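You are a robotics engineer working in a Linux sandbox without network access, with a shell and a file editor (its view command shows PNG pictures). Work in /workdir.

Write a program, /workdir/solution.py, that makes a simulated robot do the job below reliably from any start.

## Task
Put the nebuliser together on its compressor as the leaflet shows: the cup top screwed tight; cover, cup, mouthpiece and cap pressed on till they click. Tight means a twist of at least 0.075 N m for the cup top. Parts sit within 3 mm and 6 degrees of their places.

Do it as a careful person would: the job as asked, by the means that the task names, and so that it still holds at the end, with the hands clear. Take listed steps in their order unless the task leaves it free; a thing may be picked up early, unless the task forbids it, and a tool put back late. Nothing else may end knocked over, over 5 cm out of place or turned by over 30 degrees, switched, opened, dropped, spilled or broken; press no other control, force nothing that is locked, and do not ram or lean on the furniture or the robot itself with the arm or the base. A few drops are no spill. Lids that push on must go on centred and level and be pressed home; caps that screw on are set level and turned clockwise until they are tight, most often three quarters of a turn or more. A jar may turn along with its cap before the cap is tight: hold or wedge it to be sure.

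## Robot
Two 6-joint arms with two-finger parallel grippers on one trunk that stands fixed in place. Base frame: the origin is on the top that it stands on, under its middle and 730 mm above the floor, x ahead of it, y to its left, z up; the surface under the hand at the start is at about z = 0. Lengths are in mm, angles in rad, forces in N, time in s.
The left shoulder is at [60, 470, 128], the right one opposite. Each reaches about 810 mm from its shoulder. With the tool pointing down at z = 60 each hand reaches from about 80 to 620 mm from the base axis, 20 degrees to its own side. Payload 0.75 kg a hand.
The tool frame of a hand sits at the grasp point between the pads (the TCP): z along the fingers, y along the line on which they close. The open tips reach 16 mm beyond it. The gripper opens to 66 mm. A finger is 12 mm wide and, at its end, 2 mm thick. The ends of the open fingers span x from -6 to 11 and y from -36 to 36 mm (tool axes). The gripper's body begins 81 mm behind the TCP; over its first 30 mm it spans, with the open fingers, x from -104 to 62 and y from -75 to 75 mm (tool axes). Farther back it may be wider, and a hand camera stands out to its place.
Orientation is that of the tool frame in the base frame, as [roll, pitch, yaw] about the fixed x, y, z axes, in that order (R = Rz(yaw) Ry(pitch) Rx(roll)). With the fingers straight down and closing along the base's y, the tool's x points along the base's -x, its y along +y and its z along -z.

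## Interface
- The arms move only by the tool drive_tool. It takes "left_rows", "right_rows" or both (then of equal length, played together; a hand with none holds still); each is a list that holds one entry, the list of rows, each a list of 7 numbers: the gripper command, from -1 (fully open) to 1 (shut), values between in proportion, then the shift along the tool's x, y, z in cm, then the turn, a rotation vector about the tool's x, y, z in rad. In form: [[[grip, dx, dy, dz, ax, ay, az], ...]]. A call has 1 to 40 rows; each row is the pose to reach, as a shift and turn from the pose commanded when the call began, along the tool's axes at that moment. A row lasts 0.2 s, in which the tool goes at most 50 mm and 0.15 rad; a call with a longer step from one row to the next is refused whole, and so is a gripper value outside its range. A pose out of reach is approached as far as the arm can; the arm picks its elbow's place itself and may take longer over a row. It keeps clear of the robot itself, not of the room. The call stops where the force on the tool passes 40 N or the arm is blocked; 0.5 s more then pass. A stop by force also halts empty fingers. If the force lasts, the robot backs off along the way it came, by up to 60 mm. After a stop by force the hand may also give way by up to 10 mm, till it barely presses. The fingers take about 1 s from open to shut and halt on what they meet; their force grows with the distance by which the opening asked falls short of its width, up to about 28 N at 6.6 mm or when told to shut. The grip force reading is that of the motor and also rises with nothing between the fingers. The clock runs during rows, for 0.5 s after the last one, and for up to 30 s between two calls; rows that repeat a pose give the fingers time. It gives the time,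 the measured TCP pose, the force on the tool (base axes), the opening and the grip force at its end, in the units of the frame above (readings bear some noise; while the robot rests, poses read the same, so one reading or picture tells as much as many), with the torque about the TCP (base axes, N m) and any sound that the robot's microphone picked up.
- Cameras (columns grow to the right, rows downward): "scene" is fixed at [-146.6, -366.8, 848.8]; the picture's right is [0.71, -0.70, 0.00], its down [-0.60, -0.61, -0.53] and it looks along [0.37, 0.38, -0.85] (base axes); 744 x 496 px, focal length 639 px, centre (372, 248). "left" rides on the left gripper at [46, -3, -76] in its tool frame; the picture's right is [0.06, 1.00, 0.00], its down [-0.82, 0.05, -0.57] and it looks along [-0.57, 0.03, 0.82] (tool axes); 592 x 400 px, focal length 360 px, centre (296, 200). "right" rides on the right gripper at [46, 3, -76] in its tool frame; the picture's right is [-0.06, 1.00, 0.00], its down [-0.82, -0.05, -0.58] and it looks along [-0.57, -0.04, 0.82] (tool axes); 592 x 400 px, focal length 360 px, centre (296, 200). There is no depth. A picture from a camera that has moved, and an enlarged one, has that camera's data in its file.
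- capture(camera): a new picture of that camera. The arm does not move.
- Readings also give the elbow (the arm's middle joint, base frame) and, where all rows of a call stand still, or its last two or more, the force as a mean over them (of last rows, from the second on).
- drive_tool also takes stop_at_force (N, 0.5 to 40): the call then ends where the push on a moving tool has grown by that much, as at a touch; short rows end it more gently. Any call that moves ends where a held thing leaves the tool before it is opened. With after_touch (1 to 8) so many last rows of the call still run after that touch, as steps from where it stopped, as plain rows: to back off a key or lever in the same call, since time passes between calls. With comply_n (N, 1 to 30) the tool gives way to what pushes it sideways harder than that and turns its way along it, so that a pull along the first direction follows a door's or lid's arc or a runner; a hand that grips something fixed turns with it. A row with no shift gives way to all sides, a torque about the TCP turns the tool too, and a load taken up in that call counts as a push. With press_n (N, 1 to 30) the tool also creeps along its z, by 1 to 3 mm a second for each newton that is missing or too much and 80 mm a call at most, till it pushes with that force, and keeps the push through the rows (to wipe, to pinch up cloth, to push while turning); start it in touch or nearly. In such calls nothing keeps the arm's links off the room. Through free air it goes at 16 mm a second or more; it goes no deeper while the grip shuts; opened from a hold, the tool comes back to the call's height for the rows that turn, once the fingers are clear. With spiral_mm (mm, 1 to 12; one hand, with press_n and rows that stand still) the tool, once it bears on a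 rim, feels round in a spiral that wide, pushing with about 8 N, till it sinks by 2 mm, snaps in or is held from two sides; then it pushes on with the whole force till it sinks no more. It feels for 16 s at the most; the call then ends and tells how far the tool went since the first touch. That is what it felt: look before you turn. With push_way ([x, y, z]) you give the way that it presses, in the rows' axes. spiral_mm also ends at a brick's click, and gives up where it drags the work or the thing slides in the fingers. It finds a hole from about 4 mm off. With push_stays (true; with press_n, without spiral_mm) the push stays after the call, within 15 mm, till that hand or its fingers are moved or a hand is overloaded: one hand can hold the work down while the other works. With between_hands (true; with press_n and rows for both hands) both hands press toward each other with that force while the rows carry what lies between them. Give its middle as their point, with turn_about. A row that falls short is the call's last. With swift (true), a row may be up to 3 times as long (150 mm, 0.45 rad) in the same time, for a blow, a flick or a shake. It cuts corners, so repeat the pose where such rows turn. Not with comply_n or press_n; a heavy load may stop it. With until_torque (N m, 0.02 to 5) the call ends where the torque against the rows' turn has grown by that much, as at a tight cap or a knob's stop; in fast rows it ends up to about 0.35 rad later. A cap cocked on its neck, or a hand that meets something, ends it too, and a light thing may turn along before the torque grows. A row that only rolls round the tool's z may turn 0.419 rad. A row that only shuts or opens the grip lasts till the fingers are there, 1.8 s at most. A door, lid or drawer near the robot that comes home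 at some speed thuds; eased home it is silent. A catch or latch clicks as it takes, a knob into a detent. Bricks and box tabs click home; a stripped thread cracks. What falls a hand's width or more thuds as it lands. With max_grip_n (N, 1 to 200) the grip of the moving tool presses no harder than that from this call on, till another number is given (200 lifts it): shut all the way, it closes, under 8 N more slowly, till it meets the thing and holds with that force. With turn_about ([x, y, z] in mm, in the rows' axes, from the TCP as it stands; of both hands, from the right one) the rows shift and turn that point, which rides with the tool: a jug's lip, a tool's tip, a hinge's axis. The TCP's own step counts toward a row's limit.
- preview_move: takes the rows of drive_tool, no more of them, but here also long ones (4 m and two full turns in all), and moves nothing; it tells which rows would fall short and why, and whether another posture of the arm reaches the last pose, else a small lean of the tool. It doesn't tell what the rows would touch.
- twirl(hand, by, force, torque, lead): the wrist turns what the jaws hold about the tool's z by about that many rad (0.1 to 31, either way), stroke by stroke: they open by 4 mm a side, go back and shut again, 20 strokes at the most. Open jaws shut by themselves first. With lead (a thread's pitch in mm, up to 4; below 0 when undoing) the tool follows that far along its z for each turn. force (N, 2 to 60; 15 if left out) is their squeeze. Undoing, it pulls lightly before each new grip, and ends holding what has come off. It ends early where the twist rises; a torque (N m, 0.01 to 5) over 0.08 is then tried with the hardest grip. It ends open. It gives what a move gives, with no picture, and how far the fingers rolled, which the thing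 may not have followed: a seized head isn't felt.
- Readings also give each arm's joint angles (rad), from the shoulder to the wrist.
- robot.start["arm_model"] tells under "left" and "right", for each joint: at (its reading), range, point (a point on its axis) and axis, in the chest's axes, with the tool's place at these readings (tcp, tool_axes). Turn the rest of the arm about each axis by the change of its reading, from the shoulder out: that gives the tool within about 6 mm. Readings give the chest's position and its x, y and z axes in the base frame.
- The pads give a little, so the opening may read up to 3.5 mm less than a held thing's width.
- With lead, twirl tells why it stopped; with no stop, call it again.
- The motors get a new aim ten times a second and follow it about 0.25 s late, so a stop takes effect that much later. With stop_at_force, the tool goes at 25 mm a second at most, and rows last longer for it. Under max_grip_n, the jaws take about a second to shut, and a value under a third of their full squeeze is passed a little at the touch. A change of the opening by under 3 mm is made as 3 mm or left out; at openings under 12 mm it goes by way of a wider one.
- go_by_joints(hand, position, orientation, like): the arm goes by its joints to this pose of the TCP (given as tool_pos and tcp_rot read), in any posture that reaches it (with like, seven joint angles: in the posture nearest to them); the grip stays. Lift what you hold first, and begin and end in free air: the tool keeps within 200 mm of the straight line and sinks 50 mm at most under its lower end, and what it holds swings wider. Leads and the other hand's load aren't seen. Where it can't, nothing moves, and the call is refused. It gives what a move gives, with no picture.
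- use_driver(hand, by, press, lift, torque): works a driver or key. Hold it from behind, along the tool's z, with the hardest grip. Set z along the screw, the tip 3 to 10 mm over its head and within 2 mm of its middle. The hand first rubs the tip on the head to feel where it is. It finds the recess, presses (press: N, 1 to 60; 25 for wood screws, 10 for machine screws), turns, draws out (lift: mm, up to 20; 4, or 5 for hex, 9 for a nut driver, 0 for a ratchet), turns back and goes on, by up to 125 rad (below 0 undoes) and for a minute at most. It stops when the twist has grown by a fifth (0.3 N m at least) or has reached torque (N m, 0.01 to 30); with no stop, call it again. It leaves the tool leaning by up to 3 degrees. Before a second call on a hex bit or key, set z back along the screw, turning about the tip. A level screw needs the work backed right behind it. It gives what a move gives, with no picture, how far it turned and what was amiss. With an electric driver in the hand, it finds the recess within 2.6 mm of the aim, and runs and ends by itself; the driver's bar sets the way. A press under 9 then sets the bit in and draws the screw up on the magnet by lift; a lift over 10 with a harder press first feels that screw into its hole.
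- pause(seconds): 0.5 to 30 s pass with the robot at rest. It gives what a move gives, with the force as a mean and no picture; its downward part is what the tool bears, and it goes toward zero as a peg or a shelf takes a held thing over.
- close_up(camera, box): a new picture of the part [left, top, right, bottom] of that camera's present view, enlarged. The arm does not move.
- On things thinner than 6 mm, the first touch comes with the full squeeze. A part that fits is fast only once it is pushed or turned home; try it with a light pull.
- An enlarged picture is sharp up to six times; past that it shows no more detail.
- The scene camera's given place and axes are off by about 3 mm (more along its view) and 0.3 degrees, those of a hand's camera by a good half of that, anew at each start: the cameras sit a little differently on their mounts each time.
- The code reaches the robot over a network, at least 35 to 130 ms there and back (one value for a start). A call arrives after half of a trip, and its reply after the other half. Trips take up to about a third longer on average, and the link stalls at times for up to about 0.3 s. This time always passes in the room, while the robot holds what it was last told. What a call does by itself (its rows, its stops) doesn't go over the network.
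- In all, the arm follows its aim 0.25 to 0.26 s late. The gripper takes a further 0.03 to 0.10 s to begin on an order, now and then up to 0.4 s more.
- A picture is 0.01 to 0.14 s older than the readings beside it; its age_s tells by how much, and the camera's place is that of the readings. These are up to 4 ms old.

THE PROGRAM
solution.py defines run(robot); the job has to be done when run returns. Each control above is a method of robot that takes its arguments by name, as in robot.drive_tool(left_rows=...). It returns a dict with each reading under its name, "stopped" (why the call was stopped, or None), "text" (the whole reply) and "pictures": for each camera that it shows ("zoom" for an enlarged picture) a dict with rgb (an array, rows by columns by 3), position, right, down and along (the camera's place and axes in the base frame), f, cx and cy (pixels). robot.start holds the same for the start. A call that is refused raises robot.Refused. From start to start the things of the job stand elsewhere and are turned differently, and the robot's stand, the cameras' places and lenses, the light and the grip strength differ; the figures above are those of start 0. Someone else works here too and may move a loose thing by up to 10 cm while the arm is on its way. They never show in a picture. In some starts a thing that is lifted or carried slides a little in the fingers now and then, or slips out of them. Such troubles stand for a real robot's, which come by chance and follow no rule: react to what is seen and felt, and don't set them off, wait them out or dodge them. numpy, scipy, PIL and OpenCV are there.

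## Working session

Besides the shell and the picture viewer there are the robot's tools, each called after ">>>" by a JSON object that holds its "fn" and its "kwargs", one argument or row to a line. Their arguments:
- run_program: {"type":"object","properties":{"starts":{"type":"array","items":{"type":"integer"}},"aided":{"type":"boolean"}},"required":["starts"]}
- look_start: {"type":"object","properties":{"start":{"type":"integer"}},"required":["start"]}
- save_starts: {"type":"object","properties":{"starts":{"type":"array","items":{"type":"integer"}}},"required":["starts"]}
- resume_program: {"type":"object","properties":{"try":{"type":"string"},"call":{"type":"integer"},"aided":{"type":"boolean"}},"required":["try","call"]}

Start 0 reads:
time: 0.0
left_tool_pos: [318.1, 151.6, 247.2]
left_tcp_rot: [3.129, -0.01, 3.138]
left_force: [-0.8, -0.2, 0.0]
left_wrist_torque: [0.01, 0.03, -0.02]
left_finger_gap: 66.0
left_finger_force: 0.1
left_joint angles: [0.888, 0.19, 0.0, 1.262, 0.002, 1.707, 0.883]
left_elbow: [133.1, 380.9, 410.9]
right_tool_pos: [333.4, -115.8, 246.7]
right_tcp_rot: [-3.129, -0.011, -3.135]
right_force: [0.0, 0.2, 0.3]
right_wrist_torque: [-0.03, 0.04, 0.0]
right_finger_gap: 66.0
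right_finger_force: 0.1
right_joint angles: [0.913, 0.337, 0.0, 1.049, 0.002, 1.772, 0.906]
right_elbow: [155.1, -347.1, 391.1]
chest position: [0.1, -0.0, 128.2]
chest axes: [[1.0, 0.0, 0.0], [0.0, 1.0, 0.0], [0.0, 0.0, 1.0]]
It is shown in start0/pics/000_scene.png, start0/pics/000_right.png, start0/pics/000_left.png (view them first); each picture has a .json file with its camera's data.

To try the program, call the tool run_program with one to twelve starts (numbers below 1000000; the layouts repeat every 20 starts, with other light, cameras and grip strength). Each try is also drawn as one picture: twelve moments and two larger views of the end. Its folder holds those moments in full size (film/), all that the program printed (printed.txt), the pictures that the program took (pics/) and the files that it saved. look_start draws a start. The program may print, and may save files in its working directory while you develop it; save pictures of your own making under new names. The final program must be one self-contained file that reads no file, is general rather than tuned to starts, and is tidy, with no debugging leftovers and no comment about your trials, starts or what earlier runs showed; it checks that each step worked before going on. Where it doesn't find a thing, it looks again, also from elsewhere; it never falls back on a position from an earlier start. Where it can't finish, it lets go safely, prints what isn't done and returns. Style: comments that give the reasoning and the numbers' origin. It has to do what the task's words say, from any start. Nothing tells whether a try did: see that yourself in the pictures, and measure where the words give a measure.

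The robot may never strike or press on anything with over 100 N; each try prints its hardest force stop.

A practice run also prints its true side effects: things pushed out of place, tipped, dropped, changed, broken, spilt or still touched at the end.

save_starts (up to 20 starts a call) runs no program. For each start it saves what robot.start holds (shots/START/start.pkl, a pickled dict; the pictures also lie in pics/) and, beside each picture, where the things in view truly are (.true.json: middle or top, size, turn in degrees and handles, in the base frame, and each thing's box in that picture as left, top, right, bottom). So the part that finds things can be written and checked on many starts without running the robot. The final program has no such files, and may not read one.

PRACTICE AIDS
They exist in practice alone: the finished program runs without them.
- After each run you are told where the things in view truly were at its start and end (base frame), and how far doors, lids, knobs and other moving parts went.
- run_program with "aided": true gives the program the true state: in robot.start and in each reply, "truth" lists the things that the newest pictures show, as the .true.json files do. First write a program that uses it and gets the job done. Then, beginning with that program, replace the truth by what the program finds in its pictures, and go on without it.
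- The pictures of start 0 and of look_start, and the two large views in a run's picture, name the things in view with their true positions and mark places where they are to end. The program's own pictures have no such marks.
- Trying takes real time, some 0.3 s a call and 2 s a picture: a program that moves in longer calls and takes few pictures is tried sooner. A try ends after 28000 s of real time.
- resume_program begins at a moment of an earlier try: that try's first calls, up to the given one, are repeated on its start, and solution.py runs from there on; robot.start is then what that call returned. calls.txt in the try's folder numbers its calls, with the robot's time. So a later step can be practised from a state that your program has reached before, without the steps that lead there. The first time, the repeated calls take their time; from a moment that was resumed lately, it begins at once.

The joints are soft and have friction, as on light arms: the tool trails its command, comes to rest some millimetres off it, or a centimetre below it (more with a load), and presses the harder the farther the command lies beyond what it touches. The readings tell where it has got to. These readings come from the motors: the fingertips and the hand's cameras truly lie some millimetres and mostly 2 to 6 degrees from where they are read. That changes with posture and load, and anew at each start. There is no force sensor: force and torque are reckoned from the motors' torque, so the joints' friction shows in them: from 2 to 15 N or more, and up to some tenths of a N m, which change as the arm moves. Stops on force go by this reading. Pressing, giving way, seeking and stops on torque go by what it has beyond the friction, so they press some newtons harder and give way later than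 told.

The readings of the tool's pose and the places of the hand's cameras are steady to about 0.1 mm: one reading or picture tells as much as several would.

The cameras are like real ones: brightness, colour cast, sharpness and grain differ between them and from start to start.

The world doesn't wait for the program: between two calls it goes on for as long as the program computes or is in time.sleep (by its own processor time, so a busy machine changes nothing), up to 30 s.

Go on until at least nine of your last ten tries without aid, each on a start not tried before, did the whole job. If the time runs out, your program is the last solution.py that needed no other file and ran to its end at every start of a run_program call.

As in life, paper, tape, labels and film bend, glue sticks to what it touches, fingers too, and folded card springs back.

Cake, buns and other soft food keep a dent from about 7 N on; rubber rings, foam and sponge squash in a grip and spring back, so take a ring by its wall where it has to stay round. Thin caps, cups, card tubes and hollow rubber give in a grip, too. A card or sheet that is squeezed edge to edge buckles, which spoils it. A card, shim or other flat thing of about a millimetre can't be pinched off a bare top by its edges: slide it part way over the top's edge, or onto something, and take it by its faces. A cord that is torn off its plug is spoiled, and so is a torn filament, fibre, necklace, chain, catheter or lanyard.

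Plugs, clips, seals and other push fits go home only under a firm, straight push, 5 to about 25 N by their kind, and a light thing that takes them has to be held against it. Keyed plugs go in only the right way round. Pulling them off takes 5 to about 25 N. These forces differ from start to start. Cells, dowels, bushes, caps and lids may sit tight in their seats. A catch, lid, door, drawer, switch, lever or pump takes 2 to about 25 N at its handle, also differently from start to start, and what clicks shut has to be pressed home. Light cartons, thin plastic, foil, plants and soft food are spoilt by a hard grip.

```bash
cd /workdir; ls -laR . | head -50; cat start0/pics/*.json; nproc; free -g; python3 -c "import numpy, scipy, cv2, PIL; print(numpy.__version__, scipy.__version__, cv2.__version__, PIL.__version__)"; python3 --version
```

```text
.:
total 16
drwxr-xr-x  4 agent agent 4096 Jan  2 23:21 .
drwxr-xr-x 22 root  root  4096 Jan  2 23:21 ..
drwxr-xr-x  2 agent agent 4096 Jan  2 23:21 pics
drwxr-xr-x  3 agent agent 4096 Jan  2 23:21 start0

./pics:
total 8
drwxr-xr-x 2 agent agent 4096 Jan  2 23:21 .
drwxr-xr-x 4 agent agent 4096 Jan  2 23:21 ..

./start0:
total 12
drwxr-xr-x 3 agent agent 4096 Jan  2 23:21 .
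drwxr-xr-x 4 agent agent 4096 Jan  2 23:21 ..
drwxr-xr-x 2 agent agent 4096 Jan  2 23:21 pics

./start0/pics:
total 1048
drwxr-xr-x 2 agent agent   4096 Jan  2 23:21 .
drwxr-xr-x 3 agent agent   4096 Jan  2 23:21 ..
-rw-r--r-- 1 agent agent    195 Jan  1  1970 000_left.json
-rw-r--r-- 1 agent agent 320433 Jan  1  1970 000_left.png
-rw-r--r-- 1 agent agent    197 Jan  1  1970 000_right.json
-rw-r--r-- 1 agent agent 268250 Jan  1  1970 000_right.png
-rw-r--r-- 1 agent agent    196 Jan  1  1970 000_scene.json
-rw-r--r-- 1 agent agent 456986 Jan  1  1970 000_scene.png
{"position": [271.6, 148.7, 323.3], "right": [-0.0548, 0.9984, 0.0152], "down": [0.8228, 0.0365, 0.5671], "along": [0.5656, 0.0437, -0.8235], "f": 360.3, "cx": 296.0, "cy": 200.0, "age_s": 0.124}{"position": [288.6, -113.4, 322.4], "right": [0.0539, 0.9985, -0.0111], "down": [0.8225, -0.038, 0.5674], "along": [0.5662, -0.0398, -0.8233], "f": 360.3, "cx": 296.0, "cy": 200.0, "age_s": 0.133}{"position": [-146.6, -366.8, 848.8], "right": [0.7134, -0.7008, 0.0], "down": [-0.5953, -0.606, -0.5276], "along": [0.3697, 0.3764, -0.8495], "f": 638.9, "cx": 372.0, "cy": 248.0, "age_s": 0.116}2
               total        used        free      shared  buff/cache   available
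Mem:               3           0           3           0           0           3
Swap:              0           0           0
2.3.5 1.16.1 4.12.0 12.3.0
Python 3.13.15
```

View /workdir/start0/pics/000_scene.png

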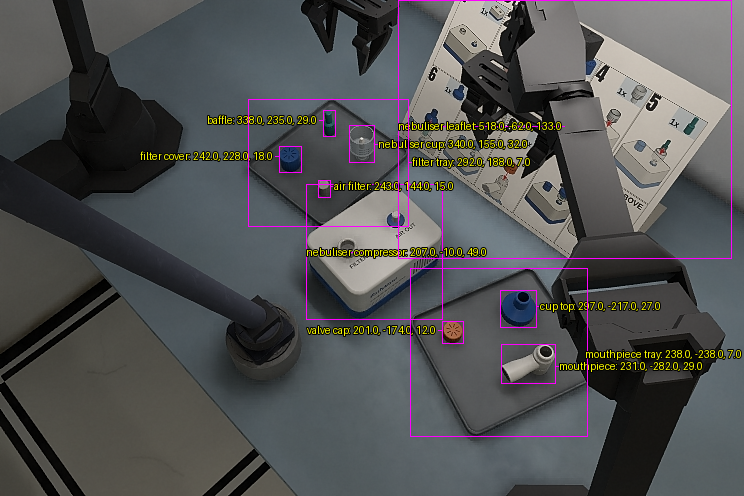

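View /workdir/start0/pics/000_right.png

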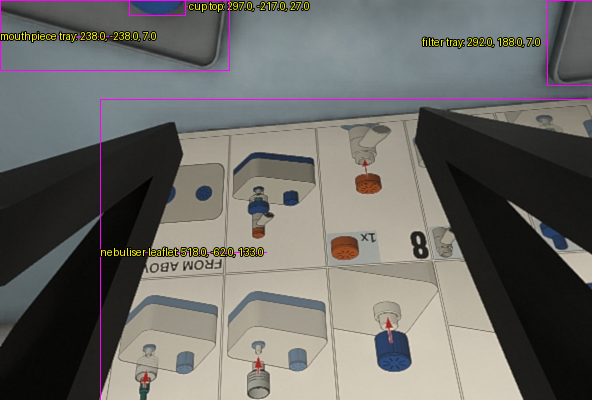

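View /workdir/start0/pics/000_left.png

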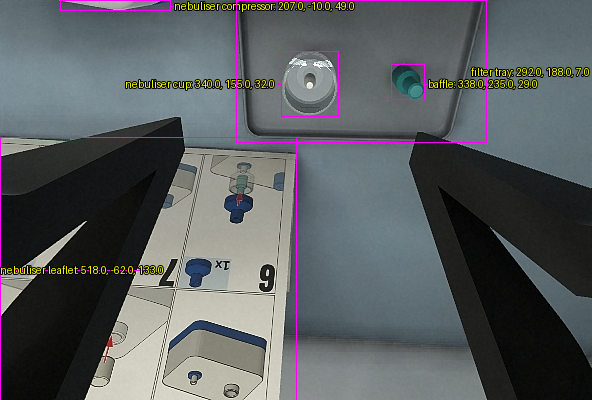

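>>> {"fn": "save_starts", "kwargs": {
  "starts": [0,1,2,3,4,5,6,7,8,9,10,11,12,13,14,15,16,17,18,19]
}}

```text
shots/0: start.pkl, pics/000_scene.true.json, pics/000_right.true.json, pics/000_left.true.json
shots/1: start.pkl, pics/000_scene.true.json, pics/000_right.true.json, pics/000_left.true.json
shots/2: start.pkl, pics/000_scene.true.json, pics/000_right.true.json, pics/000_left.true.json
shots/3: start.pkl, pics/000_scene.true.json, pics/000_right.true.json, pics/000_left.true.json
shots/4: start.pkl, pics/000_scene.true.json, pics/000_right.true.json, pics/000_left.true.json
shots/5: start.pkl, pics/000_scene.true.json, pics/000_right.true.json, pics/000_left.true.json
shots/6: start.pkl, pics/000_scene.true.json, pics/000_right.true.json, pics/000_left.true.json
shots/7: start.pkl, pics/000_scene.true.json, pics/000_right.true.json, pics/000_left.true.json
shots/8: start.pkl, pics/000_scene.true.json, pics/000_right.true.json, pics/000_left.true.json
shots/9: start.pkl, pics/000_scene.true.json, pics/000_right.true.json, pics/000_left.true.json
shots/10: start.pkl, pics/000_scene.true.json, pics/000_right.true.json, pics/000_left.true.json
shots/11: start.pkl, pics/000_scene.true.json, pics/000_right.true.json, pics/000_left.true.json
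shots/12: start.pkl, pics/000_scene.true.json, pics/000_right.true.json, pics/000_left.true.json
shots/13: start.pkl, pics/000_scene.true.json, pics/000_right.true.json, pics/000_left.true.json
shots/14: start.pkl, pics/000_scene.true.json, pics/000_right.true.json, pics/000_left.true.json
shots/15: start.pkl, pics/000_scene.true.json, pics/000_right.true.json, pics/000_left.true.json
shots/16: start.pkl, pics/000_scene.true.json, pics/000_right.true.json, pics/000_left.true.json
shots/17: start.pkl, pics/000_scene.true.json, pics/000_right.true.json, pics/000_left.true.json
shots/18: start.pkl, pics/000_scene.true.json, pics/000_right.true.json, pics/000_left.true.json
shots/19: start.pkl, pics/000_scene.true.json, pics/000_right.true.json, pics/000_left.true.json
```

>>> {"fn": "look_start", "kwargs": {
  "start": 1
}}

```text
time: 0.0
left_tool_pos: [337.3, 102.1, 247.0]
left_tcp_rot: [3.128, -0.009, 3.136]
left_force: [0.2, 0.1, -0.3]
left_wrist_torque: [-0.03, -0.06, 0.0]
left_finger_gap: 65.9
left_finger_force: 0.0
left_joint angles: [0.925, 0.398, 0.0, 0.955, 0.0, 1.806, 0.918]
left_elbow: [163.0, 333.0, 382.0]
right_tool_pos: [308.5, -170.8, 247.1]
right_tcp_rot: [-3.129, -0.011, -3.138]
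right_force: [-0.1, -0.3, -1.1]
right_wrist_torque: [0.06, 0.04, -0.04]
right_finger_gap: 65.9
right_finger_force: 0.0
right_joint angles: [0.878, 0.115, 0.0, 1.361, 0.0, 1.681, 0.873]
right_elbow: [120.1, -398.0, 419.0]
chest position: [-0.1, -0.1, 127.9]
chest axes: [[1.0, 0.0, 0.0], [0.0, 1.0, 0.0], [0.0, 0.0, 1.0]]
pictures: runs/002_start1/pics/000_scene.png, runs/002_start1/pics/000_right.png, runs/002_start1/pics/000_left.png
```

```bash
cd /workdir; cat shots/0/pics/000_scene.true.json; echo; python3 -c "
import pickle
d=pickle.load(open('shots/0/start.pkl','rb'))
for k,v in d.items():
    if k=='pictures':
        for c,p in v.items(): print(c,{a:(b if a!='rgb' else b.shape) for a,b in p.items()})
    else: print(k,repr(v))
"
```

```text
{"time_s": 0.0, "things": [{"name": "nebuliser compressor", "centre": [207.0, -10.0, 49.0], "size": [170.0, 130.0, 98.0], "yaw": -5.0, "tilt": 0, "foot_top_z": [0.0, 98.0], "box": [306, 184, 442, 319]}, {"name": "air filter", "centre": [243.0, 144.0, 15.0], "size": [19.0, 19.0, 22.0], "yaw": -87.0, "tilt": 0, "foot_top_z": [4.0, 26.0], "box": [318, 180, 330, 197]}, {"name": "baffle", "centre": [338.0, 235.0, 29.0], "size": [19.0, 19.0, 50.0], "yaw": -87.0, "tilt": 0, "foot_top_z": [4.0, 54.0], "box": [323, 110, 335, 136]}, {"name": "filter cover", "centre": [242.0, 228.0, 18.0], "size": [34.0, 34.0, 27.0], "yaw": -87.0, "tilt": 0, "foot_top_z": [4.0, 31.0], "box": [279, 146, 301, 172]}, {"name": "nebuliser cup", "centre": [340.0, 155.0, 32.0], "size": [42.0, 42.0, 56.0], "yaw": -87.0, "tilt": 0, "foot_top_z": [4.0, 60.0], "box": [349, 125, 374, 162]}, {"name": "cup top", "centre": [297.0, -217.0, 27.0], "size": [49.0, 49.0, 46.0], "yaw": -110.0, "tilt": 0, "foot_top_z": [4.0, 50.0], "box": [500, 290, 536, 327]}, {"name": "mouthpiece",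 "centre": [231.0, -282.0, 29.0], "size": [28.0, 72.0, 50.0], "yaw": -110.0, "tilt": 0, "foot_top_z": [4.0, 54.0], "box": [501, 344, 555, 383]}, {"name": "valve cap", "centre": [201.0, -174.0, 12.0], "size": [28.0, 28.0, 15.0], "yaw": -105.0, "tilt": 0, "foot_top_z": [4.0, 19.0], "box": [442, 321, 463, 343]}, {"name": "nebuliser leaflet", "centre": [518.0, -62.0, 133.0], "size": [420.0, 193.0, 265.0], "yaw": -89.0, "tilt": 0, "foot_top_z": [0.0, 265.0], "box": [398, 0, 731, 258]}, {"name": "filter tray", "centre": [292.0, 188.0, 7.0], "size": [190.0, 210.0, 14.0], "yaw": -87.0, "tilt": 0, "foot_top_z": [0.0, 14.0], "box": [248, 99, 408, 226]}, {"name": "mouthpiece tray", "centre": [238.0, -238.0, 7.0], "size": [190.0, 210.0, 14.0], "yaw": -110.0, "tilt": 0, "foot_top_z": [0.0, 14.0], "box": [410, 268, 587, 436]}]}
stopped None
text 'time: 0.0\nleft_tool_pos: [318.1, 151.6, 247.2]\nleft_tcp_rot: [3.129, -0.01, 3.138]\nleft_force: [-0.8, -0.2, 0.0]\nleft_wrist_torque: [0.01, 0.03, -0.02]\nleft_finger_gap: 66.0\nleft_finger_force: 0.1\nleft_joint angles: [0.888, 0.19, 0.0, 1.262, 0.002, 1.707, 0.883]\nleft_elbow: [133.1, 380.9, 410.9]\nright_tool_pos: [333.4, -115.8, 246.7]\nright_tcp_rot: [-3.129, -0.011, -3.135]\nright_force: [0.0, 0.2, 0.3]\nright_wrist_torque: [-0.03, 0.04, 0.0]\nright_finger_gap: 66.0\nright_finger_force: 0.1\nright_joint angles: [0.913, 0.337, 0.0, 1.049, 0.002, 1.772, 0.906]\nright_elbow: [155.1, -347.1, 391.1]\nchest position: [0.1, -0.0, 128.2]\nchest axes: [[1.0, 0.0, 0.0], [0.0, 1.0, 0.0], [0.0, 0.0, 1.0]]'
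time 0.0
left_tool_pos [318.1, 151.6, 247.2]
left_tcp_rot [3.129, -0.01, 3.138]
left_force [-0.8, -0.2, 0.0]
left_wrist_torque [0.01, 0.03, -0.02]
left_finger_gap 66.0
left_finger_force 0.1
left_joint angles [0.888, 0.19, 0.0, 1.262, 0.002, 1.707, 0.883]
left_elbow [133.1, 380.9, 410.9]
right_tool_pos [333.4, -115.8, 246.7]
right_tcp_rot [-3.129, -0.011, -3.135]
right_force [0.0, 0.2, 0.3]
right_wrist_torque [-0.03, 0.04, 0.0]
right_finger_gap 66.0
right_finger_force 0.1
right_joint angles [0.913, 0.337, 0.0, 1.049, 0.002, 1.772, 0.906]
right_elbow [155.1, -347.1, 391.1]
chest position [0.1, -0.0, 128.2]
chest axes [[1.0, 0.0, 0.0], [0.0, 1.0, 0.0], [0.0, 0.0, 1.0]]
scene {'position': array([-146.6, -366.8,  848.8]), 'right': array([ 0.7134, -0.7008,  0.    ]), 'down': array([-0.5953, -0.606 , -0.5276]), 'along': array([ 0.3697,  0.3764, -0.8495]), 'f': 638.9, 'cx': 372.0, 'cy': 248.0, 'age_s': 0.116, 'rgb': (496, 744, 3)}
right {'position': array([ 288.6, -113.4,  322.4]), 'right': array([ 0.0539,  0.9985, -0.0111]), 'down': array([ 0.8225, -0.038 ,  0.5674]), 'along': array([ 0.5662, -0.0398, -0.8233]), 'f': 360.3, 'cx': 296.0, 'cy': 200.0, 'age_s': 0.133, 'rgb': (400, 592, 3)}
left {'position': array([271.6, 148.7, 323.3]), 'right': array([-0.0548,  0.9984,  0.0152]), 'down': array([0.8228, 0.0365, 0.5671]), 'along': array([ 0.5656,  0.0437, -0.8235]), 'f': 360.3, 'cx': 296.0, 'cy': 200.0, 'age_s': 0.124, 'rgb': (400, 592, 3)}
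arm_model {'left': {'at': [0.8889, 0.19042, 0.0, 1.2617, 0.00157, 1.70641, 0.88401], 'range': [[-3.05433, 3.05433], [-1.81514, 1.22173], [0.0, 0.0], [0.03491, 3.10669], [-3.05433, 3.05433], [-1.8326, 2.19911], [-3.05433, 3.05433]], 'point': [[60.0, 470.0, -48.0], [60.0, 470.0, 0.0], [60.0, 470.0, 0.0], [132.7, 380.5, 283.3], [257.8, 226.3, 307.0], [320.4, 149.2, 318.8], [319.2, 150.5, 214.1]], 'axis': [[0.0, 0.0, -1.0], [0.7763, 0.6303, 0.0], [0.0, 0.0, 0.0], [0.7763, 0.6303, 0.0], [-0.6259, 0.7709, -0.1183], [0.7765, 0.6302, -0.0015], [0.0119, -0.0122, 0.9999]], 'slides': [False, False, False, False, False, False, False], 'tcp': [318.1, 151.7, 119.1], 'tool_axes': [[-0.9999, 0.0042, 0.0111], [0.0044, 0.9999, 0.0122], [-0.0111, 0.0122, -0.9999]]}, 'right': {'at': [0.91333, 0.33772, 0.0, 1.04859, 0.00105, 1.77221, 0.90652], 'range': [[-3.05433, 3.05433], [-1.81514, 1.22173], [0.0, 0.0], [0.03491, 3.10669], [-3.05433, 3.05433], [-1.8326, 2.19911], [-3.05433, 3.05433]], 'point': [[60.0, -470.0, -48.0], [60.0, -470.0, 0.0], [60.0, -470.0, 0.0], [155.1, -346.8, 263.4], [275.2, -191.2, 300.0], [335.3, -113.4, 318.4], [334.1, -114.7, 213.6]], 'axis': [[0.0, 0.0, 1.0], [-0.7916, 0.6111, 0.0], [0.0, 0.0, 0.0], [-0.7916, 0.6111, 0.0], [0.6007, 0.7781, 0.1834], [-0.7917, 0.611, 0.001], [-0.0111, -0.0128, -0.9999]], 'slides': [False, False, False, False, False, False, False], 'tcp': [333.1, -116.0, 118.7], 'tool_axes': [[-0.9999, -0.0061, 0.0104], [-0.0063, 0.9999, -0.0127], [-0.0103, -0.0128, -0.9999]]}}
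```

```bash
cd /workdir; python3 -c "
from PIL import Image
for k in range(2):
    W=Image.new('RGB',(744*2,496*3))
    for i in range(6):
        W.paste(Image.open(f'shots/{k*6+i}/pics/000_scene.png'),((i%2)*744,(i//2)*496))
    W.save(f'pics/scenes{k}.png')
"
```

```text
(no output)
```

View /workdir/pics/scenes0.png

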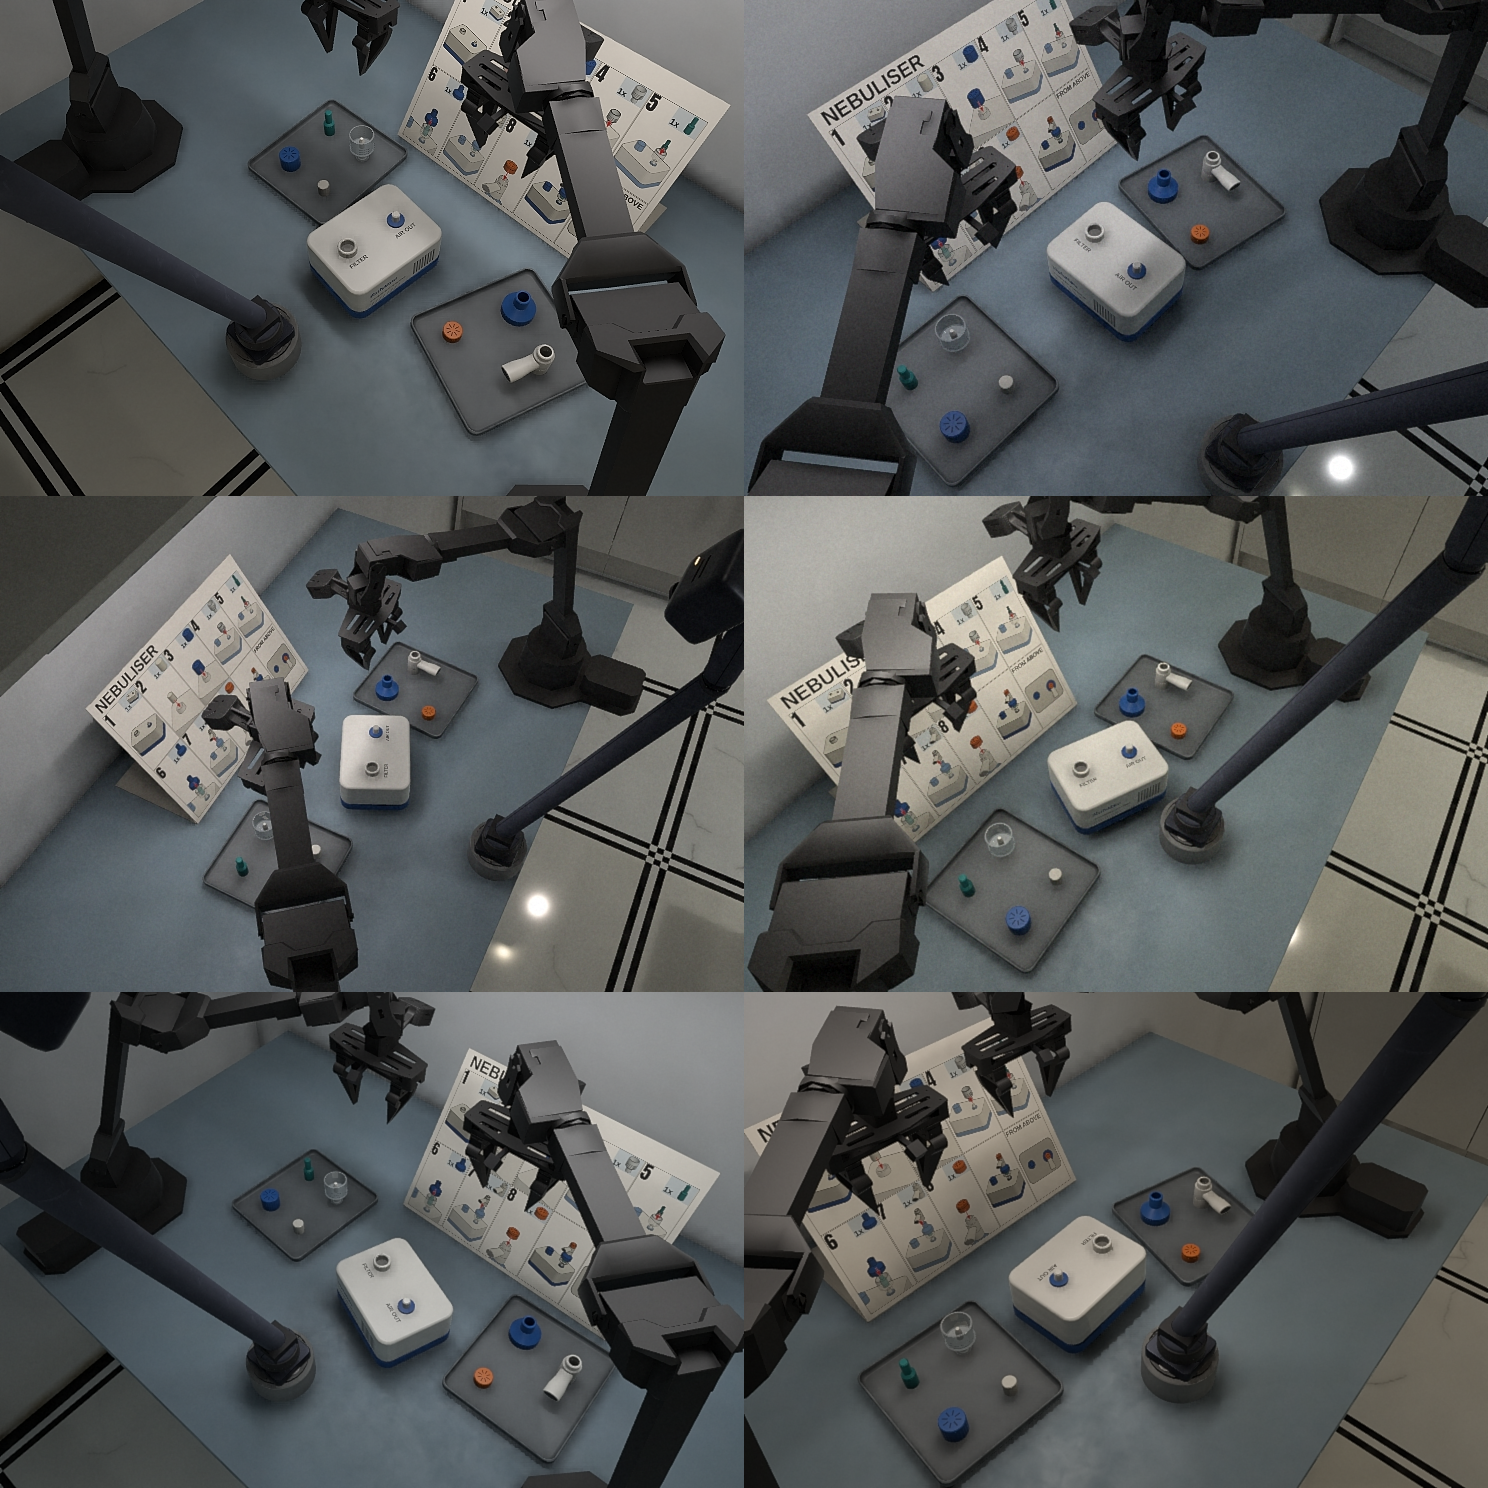

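```bash
cd /workdir; python3 -c "
import json,pickle
import numpy as np
for s in range(20):
    T={}
    for c in ['scene','left','right']:
        for t in json.load(open(f'shots/{s}/pics/000_{c}.true.json'))['things']: T[t['name']]=t
    d=pickle.load(open(f'shots/{s}/start.pkl','rb'))
    p=d['pictures']['scene']
    print(s,'cam',p['position'],p['f'],'hf',d['pictures']['left']['f'],d['pictures']['right']['f'], 'sh',d['arm_model']['left']['point'][1],d['chest position'])
    print('   ',' | '.join(f\"{n.split()[-1][:5]} {t['centre'][0]:.0f},{t['centre'][1]:.0f} y{t['yaw']:.0f}\" for n,t in T.items()))
    print('   ',' '.join(f\"{'x'.join(str(int(v)) for v in t['size'])}\" for n,t in T.items()))
"
python3 -c "
from PIL import Image
W=Image.new('RGB',(496*3,331*5))
for i in range(14):
    W.paste(Image.open(f'shots/{6+i}/pics/000_scene.png').resize((496,331),Image.LANCZOS),((i%3)*496,(i//3)*331))
W.save(f'pics/scenes1.png')
"
```

```text
0 cam [-146.6 -366.8  848.8] 638.9 hf 360.3 360.3 sh [60.0, 470.0, 0.0] [0.1, -0.0, 128.2]
    compr 207,-10 y-5 | filte 243,144 y-87 | baffl 338,235 y-87 | cover 242,228 y-87 | cup 340,155 y-87 | top 297,-217 y-110 | mouth 231,-282 y-110 | cap 201,-174 y-105 | leafl 518,-62 y-89 | tray 292,188 y-87 | tray 238,-238 y-110
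    170x130x98 19x19x22 19x19x50 34x34x27 42x42x56 49x49x46 28x72x50 28x28x15 420x193x265 190x210x14 190x210x14
1 cam [-59.2 284.2 850.5] 667.5 hf 360.3 360.3 sh [60.0, 470.0, 0.0] [-0.1, -0.1, 127.9]
    compr 294,-89 y-180 | filte 287,130 y-90 | baffl 387,216 y-90 | cover 291,214 y-90 | cup 385,136 y-90 | top 357,-267 y-101 | mouth 301,-342 y-101 | cap 256,-238 y-97 | tray 339,172 y-90 | tray 302,-297 y-101 | leafl 579,-102 y-89
    170x130x98 19x19x22 19x19x50 34x34x27 42x42x56 49x49x46 28x72x50 28x28x15 190x210x14 190x210x14 420x193x265
2 cam [ -48.8  582.5 1122.3] 681.4 hf 360.3 360.3 sh [60.0, 470.0, 0.0] [-0.2, -0.0, 127.9]
    compr 273,-58 y-64 | filte 287,149 y-89 | baffl 385,237 y-89 | cover 289,233 y-89 | cup 385,157 y-89 | top 343,-248 y-94 | mouth 297,-329 y-94 | cap 240,-232 y-90 | tray 338,192 y-89 | tray 292,-284 y-94 | leafl 614,-12 y-89
    170x130x98 19x19x22 19x19x50 34x34x27 42x42x56 49x49x46 28x72x50 28x28x15 190x210x14 190x210x14 420x193x265
3 cam [-138.9  437.1  815.8] 570.4 hf 360.3 360.3 sh [60.0, 470.0, 0.0] [0.1, -0.1, 127.9]
    compr 161,-5 y-119 | filte 136,178 y-90 | baffl 236,264 y-90 | cover 140,262 y-90 | cup 234,184 y-90 | top 222,-182 y-90 | mouth 182,-267 y-90 | cap 117,-174 y-85 | leafl 437,61 y-97 | tray 188,220 y-90 | tray 174,-223 y-90
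    170x130x98 19x19x22 19x19x50 34x34x27 42x42x56 49x49x46 28x72x50 28x28x15 420x193x265 190x210x14 190x210x14
4 cam [-228.3 -370.2  852.7] 602.5 hf 360.3 360.3 sh [60.0, 470.0, 0.0] [0.2, -0.0, 127.9]
    compr 185,-64 y-112 | filte 211,172 y-95 | baffl 318,249 y-95 | cover 222,255 y-95 | cup 309,170 y-95 | top 286,-250 y-90 | mouth 246,-334 y-90 | cap 182,-242 y-86 | leafl 467,-146 y-92 | tray 266,209 y-95 | tray 238,-290 y-90
    170x130x98 19x19x22 19x19x50 34x34x27 42x42x56 49x49x46 28x72x50 28x28x15 420x193x265 190x210x14 190x210x14
5 cam [-243.1  422.2  752.4] 645.0 hf 360.3 360.3 sh [60.0, 470.0, 0.0] [0.1, -0.1, 128.1]
    compr 182,-8 y91 | filte 149,166 y-96 | baffl 257,242 y-96 | cover 161,249 y-96 | cup 247,162 y-96 | top 204,-216 y-106 | mouth 142,-285 y-106 | cap 106,-178 y-102 | leafl 472,6 y-93 | tray 204,203 y-96 | tray 147,-241 y-106
    170x130x98 19x19x22 19x19x50 34x34x27 42x42x56 49x49x46 28x72x50 28x28x15 420x193x265 190x210x14 190x210x14
6 cam [-296.3 -492.5  745. ] 681.4 hf 360.3 360.3 sh [60.0, 470.0, 0.0] [-0.1, 0.2, 128.1]
    compr 174,-75 y170 | filte 200,152 y-86 | baffl 295,244 y-86 | cover 199,236 y-86 | cup 298,164 y-86 | top 328,-287 y-97 | mouth 278,-365 y-97 | cap 226,-265 y-93 | leafl 496,32 y-93 | tray 249,198 y-86 | tray 275,-320 y-97
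    170x130x98 19x19x22 19x19x50 34x34x27 42x42x56 49x49x46 28x72x50 28x28x15 420x193x265 190x210x14 190x210x14
7 cam [-237.5  418.3  628.2] 647.8 hf 360.3 360.3 sh [60.0, 470.0, 0.0] [0.1, -0.0, 127.8]
    compr 320,-76 y-84 | filte 295,170 y-85 | baffl 387,264 y-85 | cover 292,254 y-85 | cup 392,184 y-85 | top 403,-294 y-98 | mouth 353,-371 y-98 | cap 301,-271 y-93 | tray 343,216 y-85 | leafl 610,33 y-83 | tray 350,-327 y-98
    170x130x98 19x19x22 19x19x50 34x34x27 42x42x56 49x49x46 28x72x50 28x28x15 190x210x14 420x193x265 190x210x14
8 cam [-61.5 -87.  974.5] 673.9 hf 360.3 360.3 sh [60.0, 470.0, 0.0] [-0.0, 0.1, 127.8]
    compr 213,-18 y-130 | filte 249,174 y-83 | baffl 337,272 y-83 | cover 242,258 y-83 | cup 345,192 y-83 | top 351,-234 y-93 | mouth 307,-316 y-93 | cap 247,-220 y-89 | tray 295,222 y-83 | tray 301,-272 y-93 | leafl 545,7 y-88
    170x130x98 19x19x22 19x19x50 34x34x27 42x42x56 49x49x46 28x72x50 28x28x15 190x210x14 190x210x14 420x193x265
9 cam [-214.2  606.   468.2] 619.1 hf 360.3 360.3 sh [60.0, 470.0, 0.0] [0.0, -0.1, 128.0]
    compr 205,-86 y-87 | filte 212,164 y-90 | baffl 312,250 y-90 | cover 216,248 y-90 | cup 310,170 y-90 | top 292,-250 y-88 | mouth 255,-335 y-88 | cap 188,-245 y-84 | leafl 519,-18 y-94 | tray 264,206 y-90 | tray 245,-291 y-88
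    170x130x98 19x19x22 19x19x50 34x34x27 42x42x56 49x49x46 28x72x50 28x28x15 420x193x265 190x210x14 190x210x14
10 cam [-170.4 -726.9 1036.2] 681.4 hf 360.3 360.3 sh [60.0, 470.0, 0.0] [-0.1, 0.1, 128.1]
    compr 369,-68 y-75 | filte 310,165 y-80 | baffl 393,268 y-80 | cover 299,249 y-80 | cup 406,189 y-80 | top 389,-288 y-100 | mouth 335,-363 y-100 | cap 288,-261 y-96 | tray 354,216 y-80 | tray 335,-319 y-100 | leafl 603,-153 y-93
    170x130x98 19x19x22 19x19x50 34x34x27 42x42x56 49x49x46 28x72x50 28x28x15 190x210x14 190x210x14 420x193x265
11 cam [-115.4  624.   604.3] 582.0 hf 360.3 360.3 sh [60.0, 470.0, 0.0] [0.1, -0.0, 127.7]
    compr 155,-9 y-88 | filte 79,159 y-92 | baffl 182,242 y-92 | cover 86,243 y-92 | cup 177,162 y-92 | top 162,-215 y-99 | mouth 110,-292 y-99 | cap 60,-191 y-94 | leafl 386,-23 y-96 | tray 132,199 y-92 | tray 108,-247 y-99
    170x130x98 19x19x22 19x19x50 34x34x27 42x42x56 49x49x46 28x72x50 28x28x15 420x193x265 190x210x14 190x210x14
12 cam [-155.4  412.8  809.2] 552.3 hf 360.3 360.3 sh [60.0, 470.0, 0.0] [-0.1, -0.1, 128.0]
    compr 206,2 y-109 | filte 140,194 y-90 | baffl 240,280 y-90 | cover 144,278 y-90 | cup 238,200 y-90 | top 242,-189 y-81 | mouth 216,-279 y-81 | cap 137,-198 y-76 | leafl 465,14 y-95 | tray 192,236 y-90 | tray 201,-237 y-81
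    170x130x98 19x19x22 19x19x50 34x34x27 42x42x56 49x49x46 28x72x50 28x28x15 420x193x265 190x210x14 190x210x14
13 cam [-263.4 -603.8  627.1] 681.4 hf 360.3 360.3 sh [60.0, 470.0, 0.0] [-0.1, 0.1, 128.1]
    compr 161,-63 y-66 | filte 187,175 y-97 | baffl 297,247 y-97 | cover 202,258 y-97 | cup 285,168 y-97 | top 295,-262 y-77 | mouth 276,-353 y-77 | cap 192,-278 y-72 | leafl 517,-111 y-94 | tray 257,-312 y-77 | tray 244,210 y-97
    170x130x98 19x19x22 19x19x50 34x34x27 42x42x56 49x49x46 28x72x50 28x28x15 420x193x265 190x210x14 190x210x14
14 cam [-351.7 -496.9  426.9] 681.4 hf 360.3 360.3 sh [60.0, 470.0, 0.0] [0.0, 0.1, 128.0]
    compr 304,-12 y114 | filte 238,166 y-88 | baffl 336,255 y-88 | cover 240,250 y-88 | cup 336,175 y-88 | top 346,-227 y-87 | mouth 310,-313 y-87 | cap 241,-223 y-83 | tray 289,209 y-88 | tray 300,-269 y-87 | leafl 542,20 y-95
    170x130x98 19x19x22 19x19x50 34x34x27 42x42x56 49x49x46 28x72x50 28x28x15 190x210x14 190x210x14 420x193x265
15 cam [ 25.7  68.4 987.6] 564.4 hf 360.3 360.3 sh [60.0, 470.0, 0.0] [-0.0, 0.0, 127.9]
    compr 257,-16 y-143 | filte 252,188 y-90 | baffl 353,274 y-90 | cover 257,272 y-90 | cup 350,194 y-90 | top 355,-234 y-78 | mouth 333,-325 y-78 | cap 251,-248 y-74 | tray 304,230 y-90 | leafl 559,-114 y-91 | tray 316,-283 y-78
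    170x130x98 19x19x22 19x19x50 34x34x27 42x42x56 49x49x46 28x72x50 28x28x15 190x210x14 420x193x265 190x210x14
16 cam [-151.8 -391.   771.6] 681.4 hf 360.3 360.3 sh [60.0, 470.0, 0.0] [-0.0, -0.1, 128.1]
    compr 306,-23 y-54 | filte 238,171 y-96 | baffl 346,246 y-96 | cover 250,254 y-96 | cup 336,167 y-96 | top 345,-219 y-89 | mouth 307,-304 y-89 | cap 241,-213 y-85 | tray 294,207 y-96 | leafl 550,-70 y-98 | tray 298,-260 y-89
    170x130x98 19x19x22 19x19x50 34x34x27 42x42x56 49x49x46 28x72x50 28x28x15 190x210x14 420x193x265 190x210x14
17 cam [-266.2  463.5  630.6] 641.0 hf 360.3 360.3 sh [60.0, 470.0, 0.0] [0.2, -0.1, 128.3]
    compr 217,-52 y18 | filte 219,138 y-76 | baffl 295,246 y-76 | cover 202,220 y-76 | cup 313,168 y-76 | top 336,-284 y-88 | mouth 299,-370 y-88 | cap 231,-280 y-84 | tray 289,-326 y-88 | tray 259,191 y-76 | leafl 522,0 y-90
    170x130x98 19x19x22 19x19x50 34x34x27 42x42x56 49x49x46 28x72x50 28x28x15 190x210x14 190x210x14 420x193x265
18 cam [  96.  -800.6  451.2] 681.4 hf 360.3 360.3 sh [60.0, 470.0, 0.0] [-0.0, 0.1, 128.0]
    compr 313,-75 y-99 | filte 313,175 y-95 | baffl 420,252 y-95 | cover 324,258 y-95 | cup 411,173 y-95 | top 371,-255 y-94 | mouth 325,-336 y-94 | cap 268,-239 y-90 | tray 368,212 y-95 | tray 320,-291 y-94 | leafl 609,-12 y-87
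    170x130x98 19x19x22 19x19x50 34x34x27 42x42x56 49x49x46 28x72x50 28x28x15 190x210x14 190x210x14 420x193x265
19 cam [ -447.  -1049.   1185.4] 681.4 hf 360.3 360.3 sh [60.0, 470.0, 0.0] [0.1, -0.0, 127.9]
    compr 265,-99 y1 | filte 289,110 y-86 | baffl 383,202 y-86 | cover 288,195 y-86 | cup 386,122 y-86 | top 348,-243 y-91 | mouth 306,-326 y-91 | tray 338,156 y-86 | leafl 560,-38 y-90 | tray 299,-282 y-91
    170x130x98 19x19x22 19x19x50 34x34x27 42x42x56 49x49x46 28x72x50 190x210x14 420x193x265 190x210x14
```

View /workdir/pics/scenes1.png

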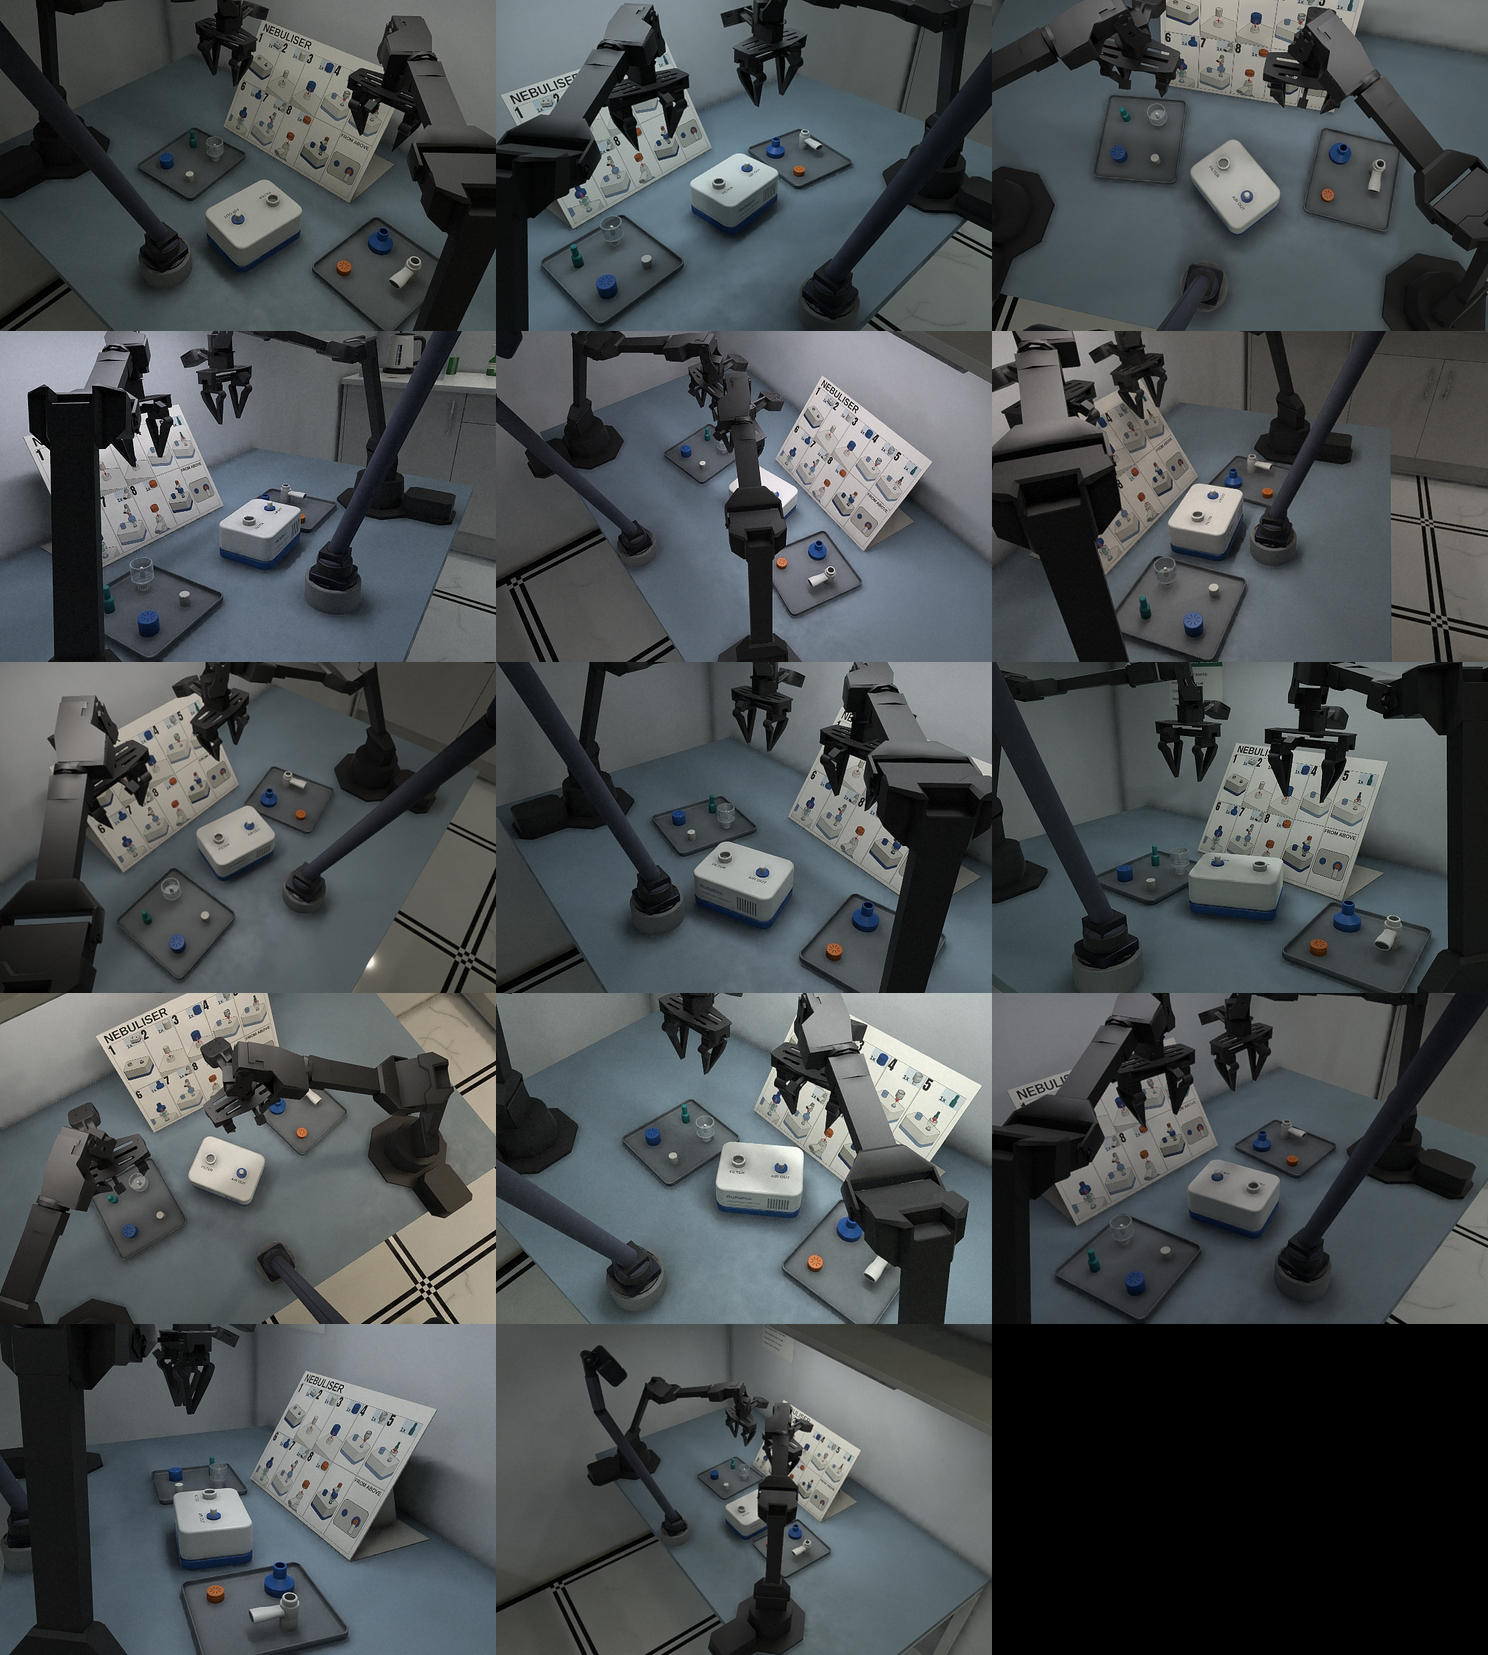

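```bash
cd /workdir; cat > solution.py <<'EOF'
import numpy as np, pickle
from PIL import Image
def run(robot):
    s=robot.start
    print([k for k in s])
    print(s['truth'])
    print([m for m in dir(robot) if not m.startswith('_')])
    r=robot.capture(camera='scene')
    print(r['text']); print(r['truth'])
    tr=r['truth']
    things=tr['things'] if isinstance(tr,dict) and 'things' in tr else tr
    p=r['pictures']['scene']
    def proj(X):
        d=np.array(X)-p['position']; return p['cx']+p['f']*d@p['right']/(d@p['along']),p['cy']+p['f']*d@p['down']/(d@p['along']), d@p['along']
    for t in things:
        u,v,z=proj(t['centre'])
        h=max(t['size'])*0.7*p['f']/z
        h=max(h,41)
        if 'tray' in t['name']: continue
        box=[int(max(0,u-1.5*h)),int(max(0,v-h)),int(min(744,u+1.5*h)),int(min(496,v+h))]
        q=robot.close_up(camera='scene',box=box)
        z=q['pictures']['zoom']
        print(t['name'],box,z['rgb'].shape,z['f'],z['cx'],z['cy'],z['along'],q['text'])
        if 'leaflet' in t['name']:
            for du in(-1,0,1):
              for dv in(-1,0,1):
                box=[int(u+du*70-62),int(v+dv*60-41),int(u+du*70+62),int(v+dv*60+41)]
                robot.close_up(camera='scene',box=box)
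EOF
```

```text
(no output)
```

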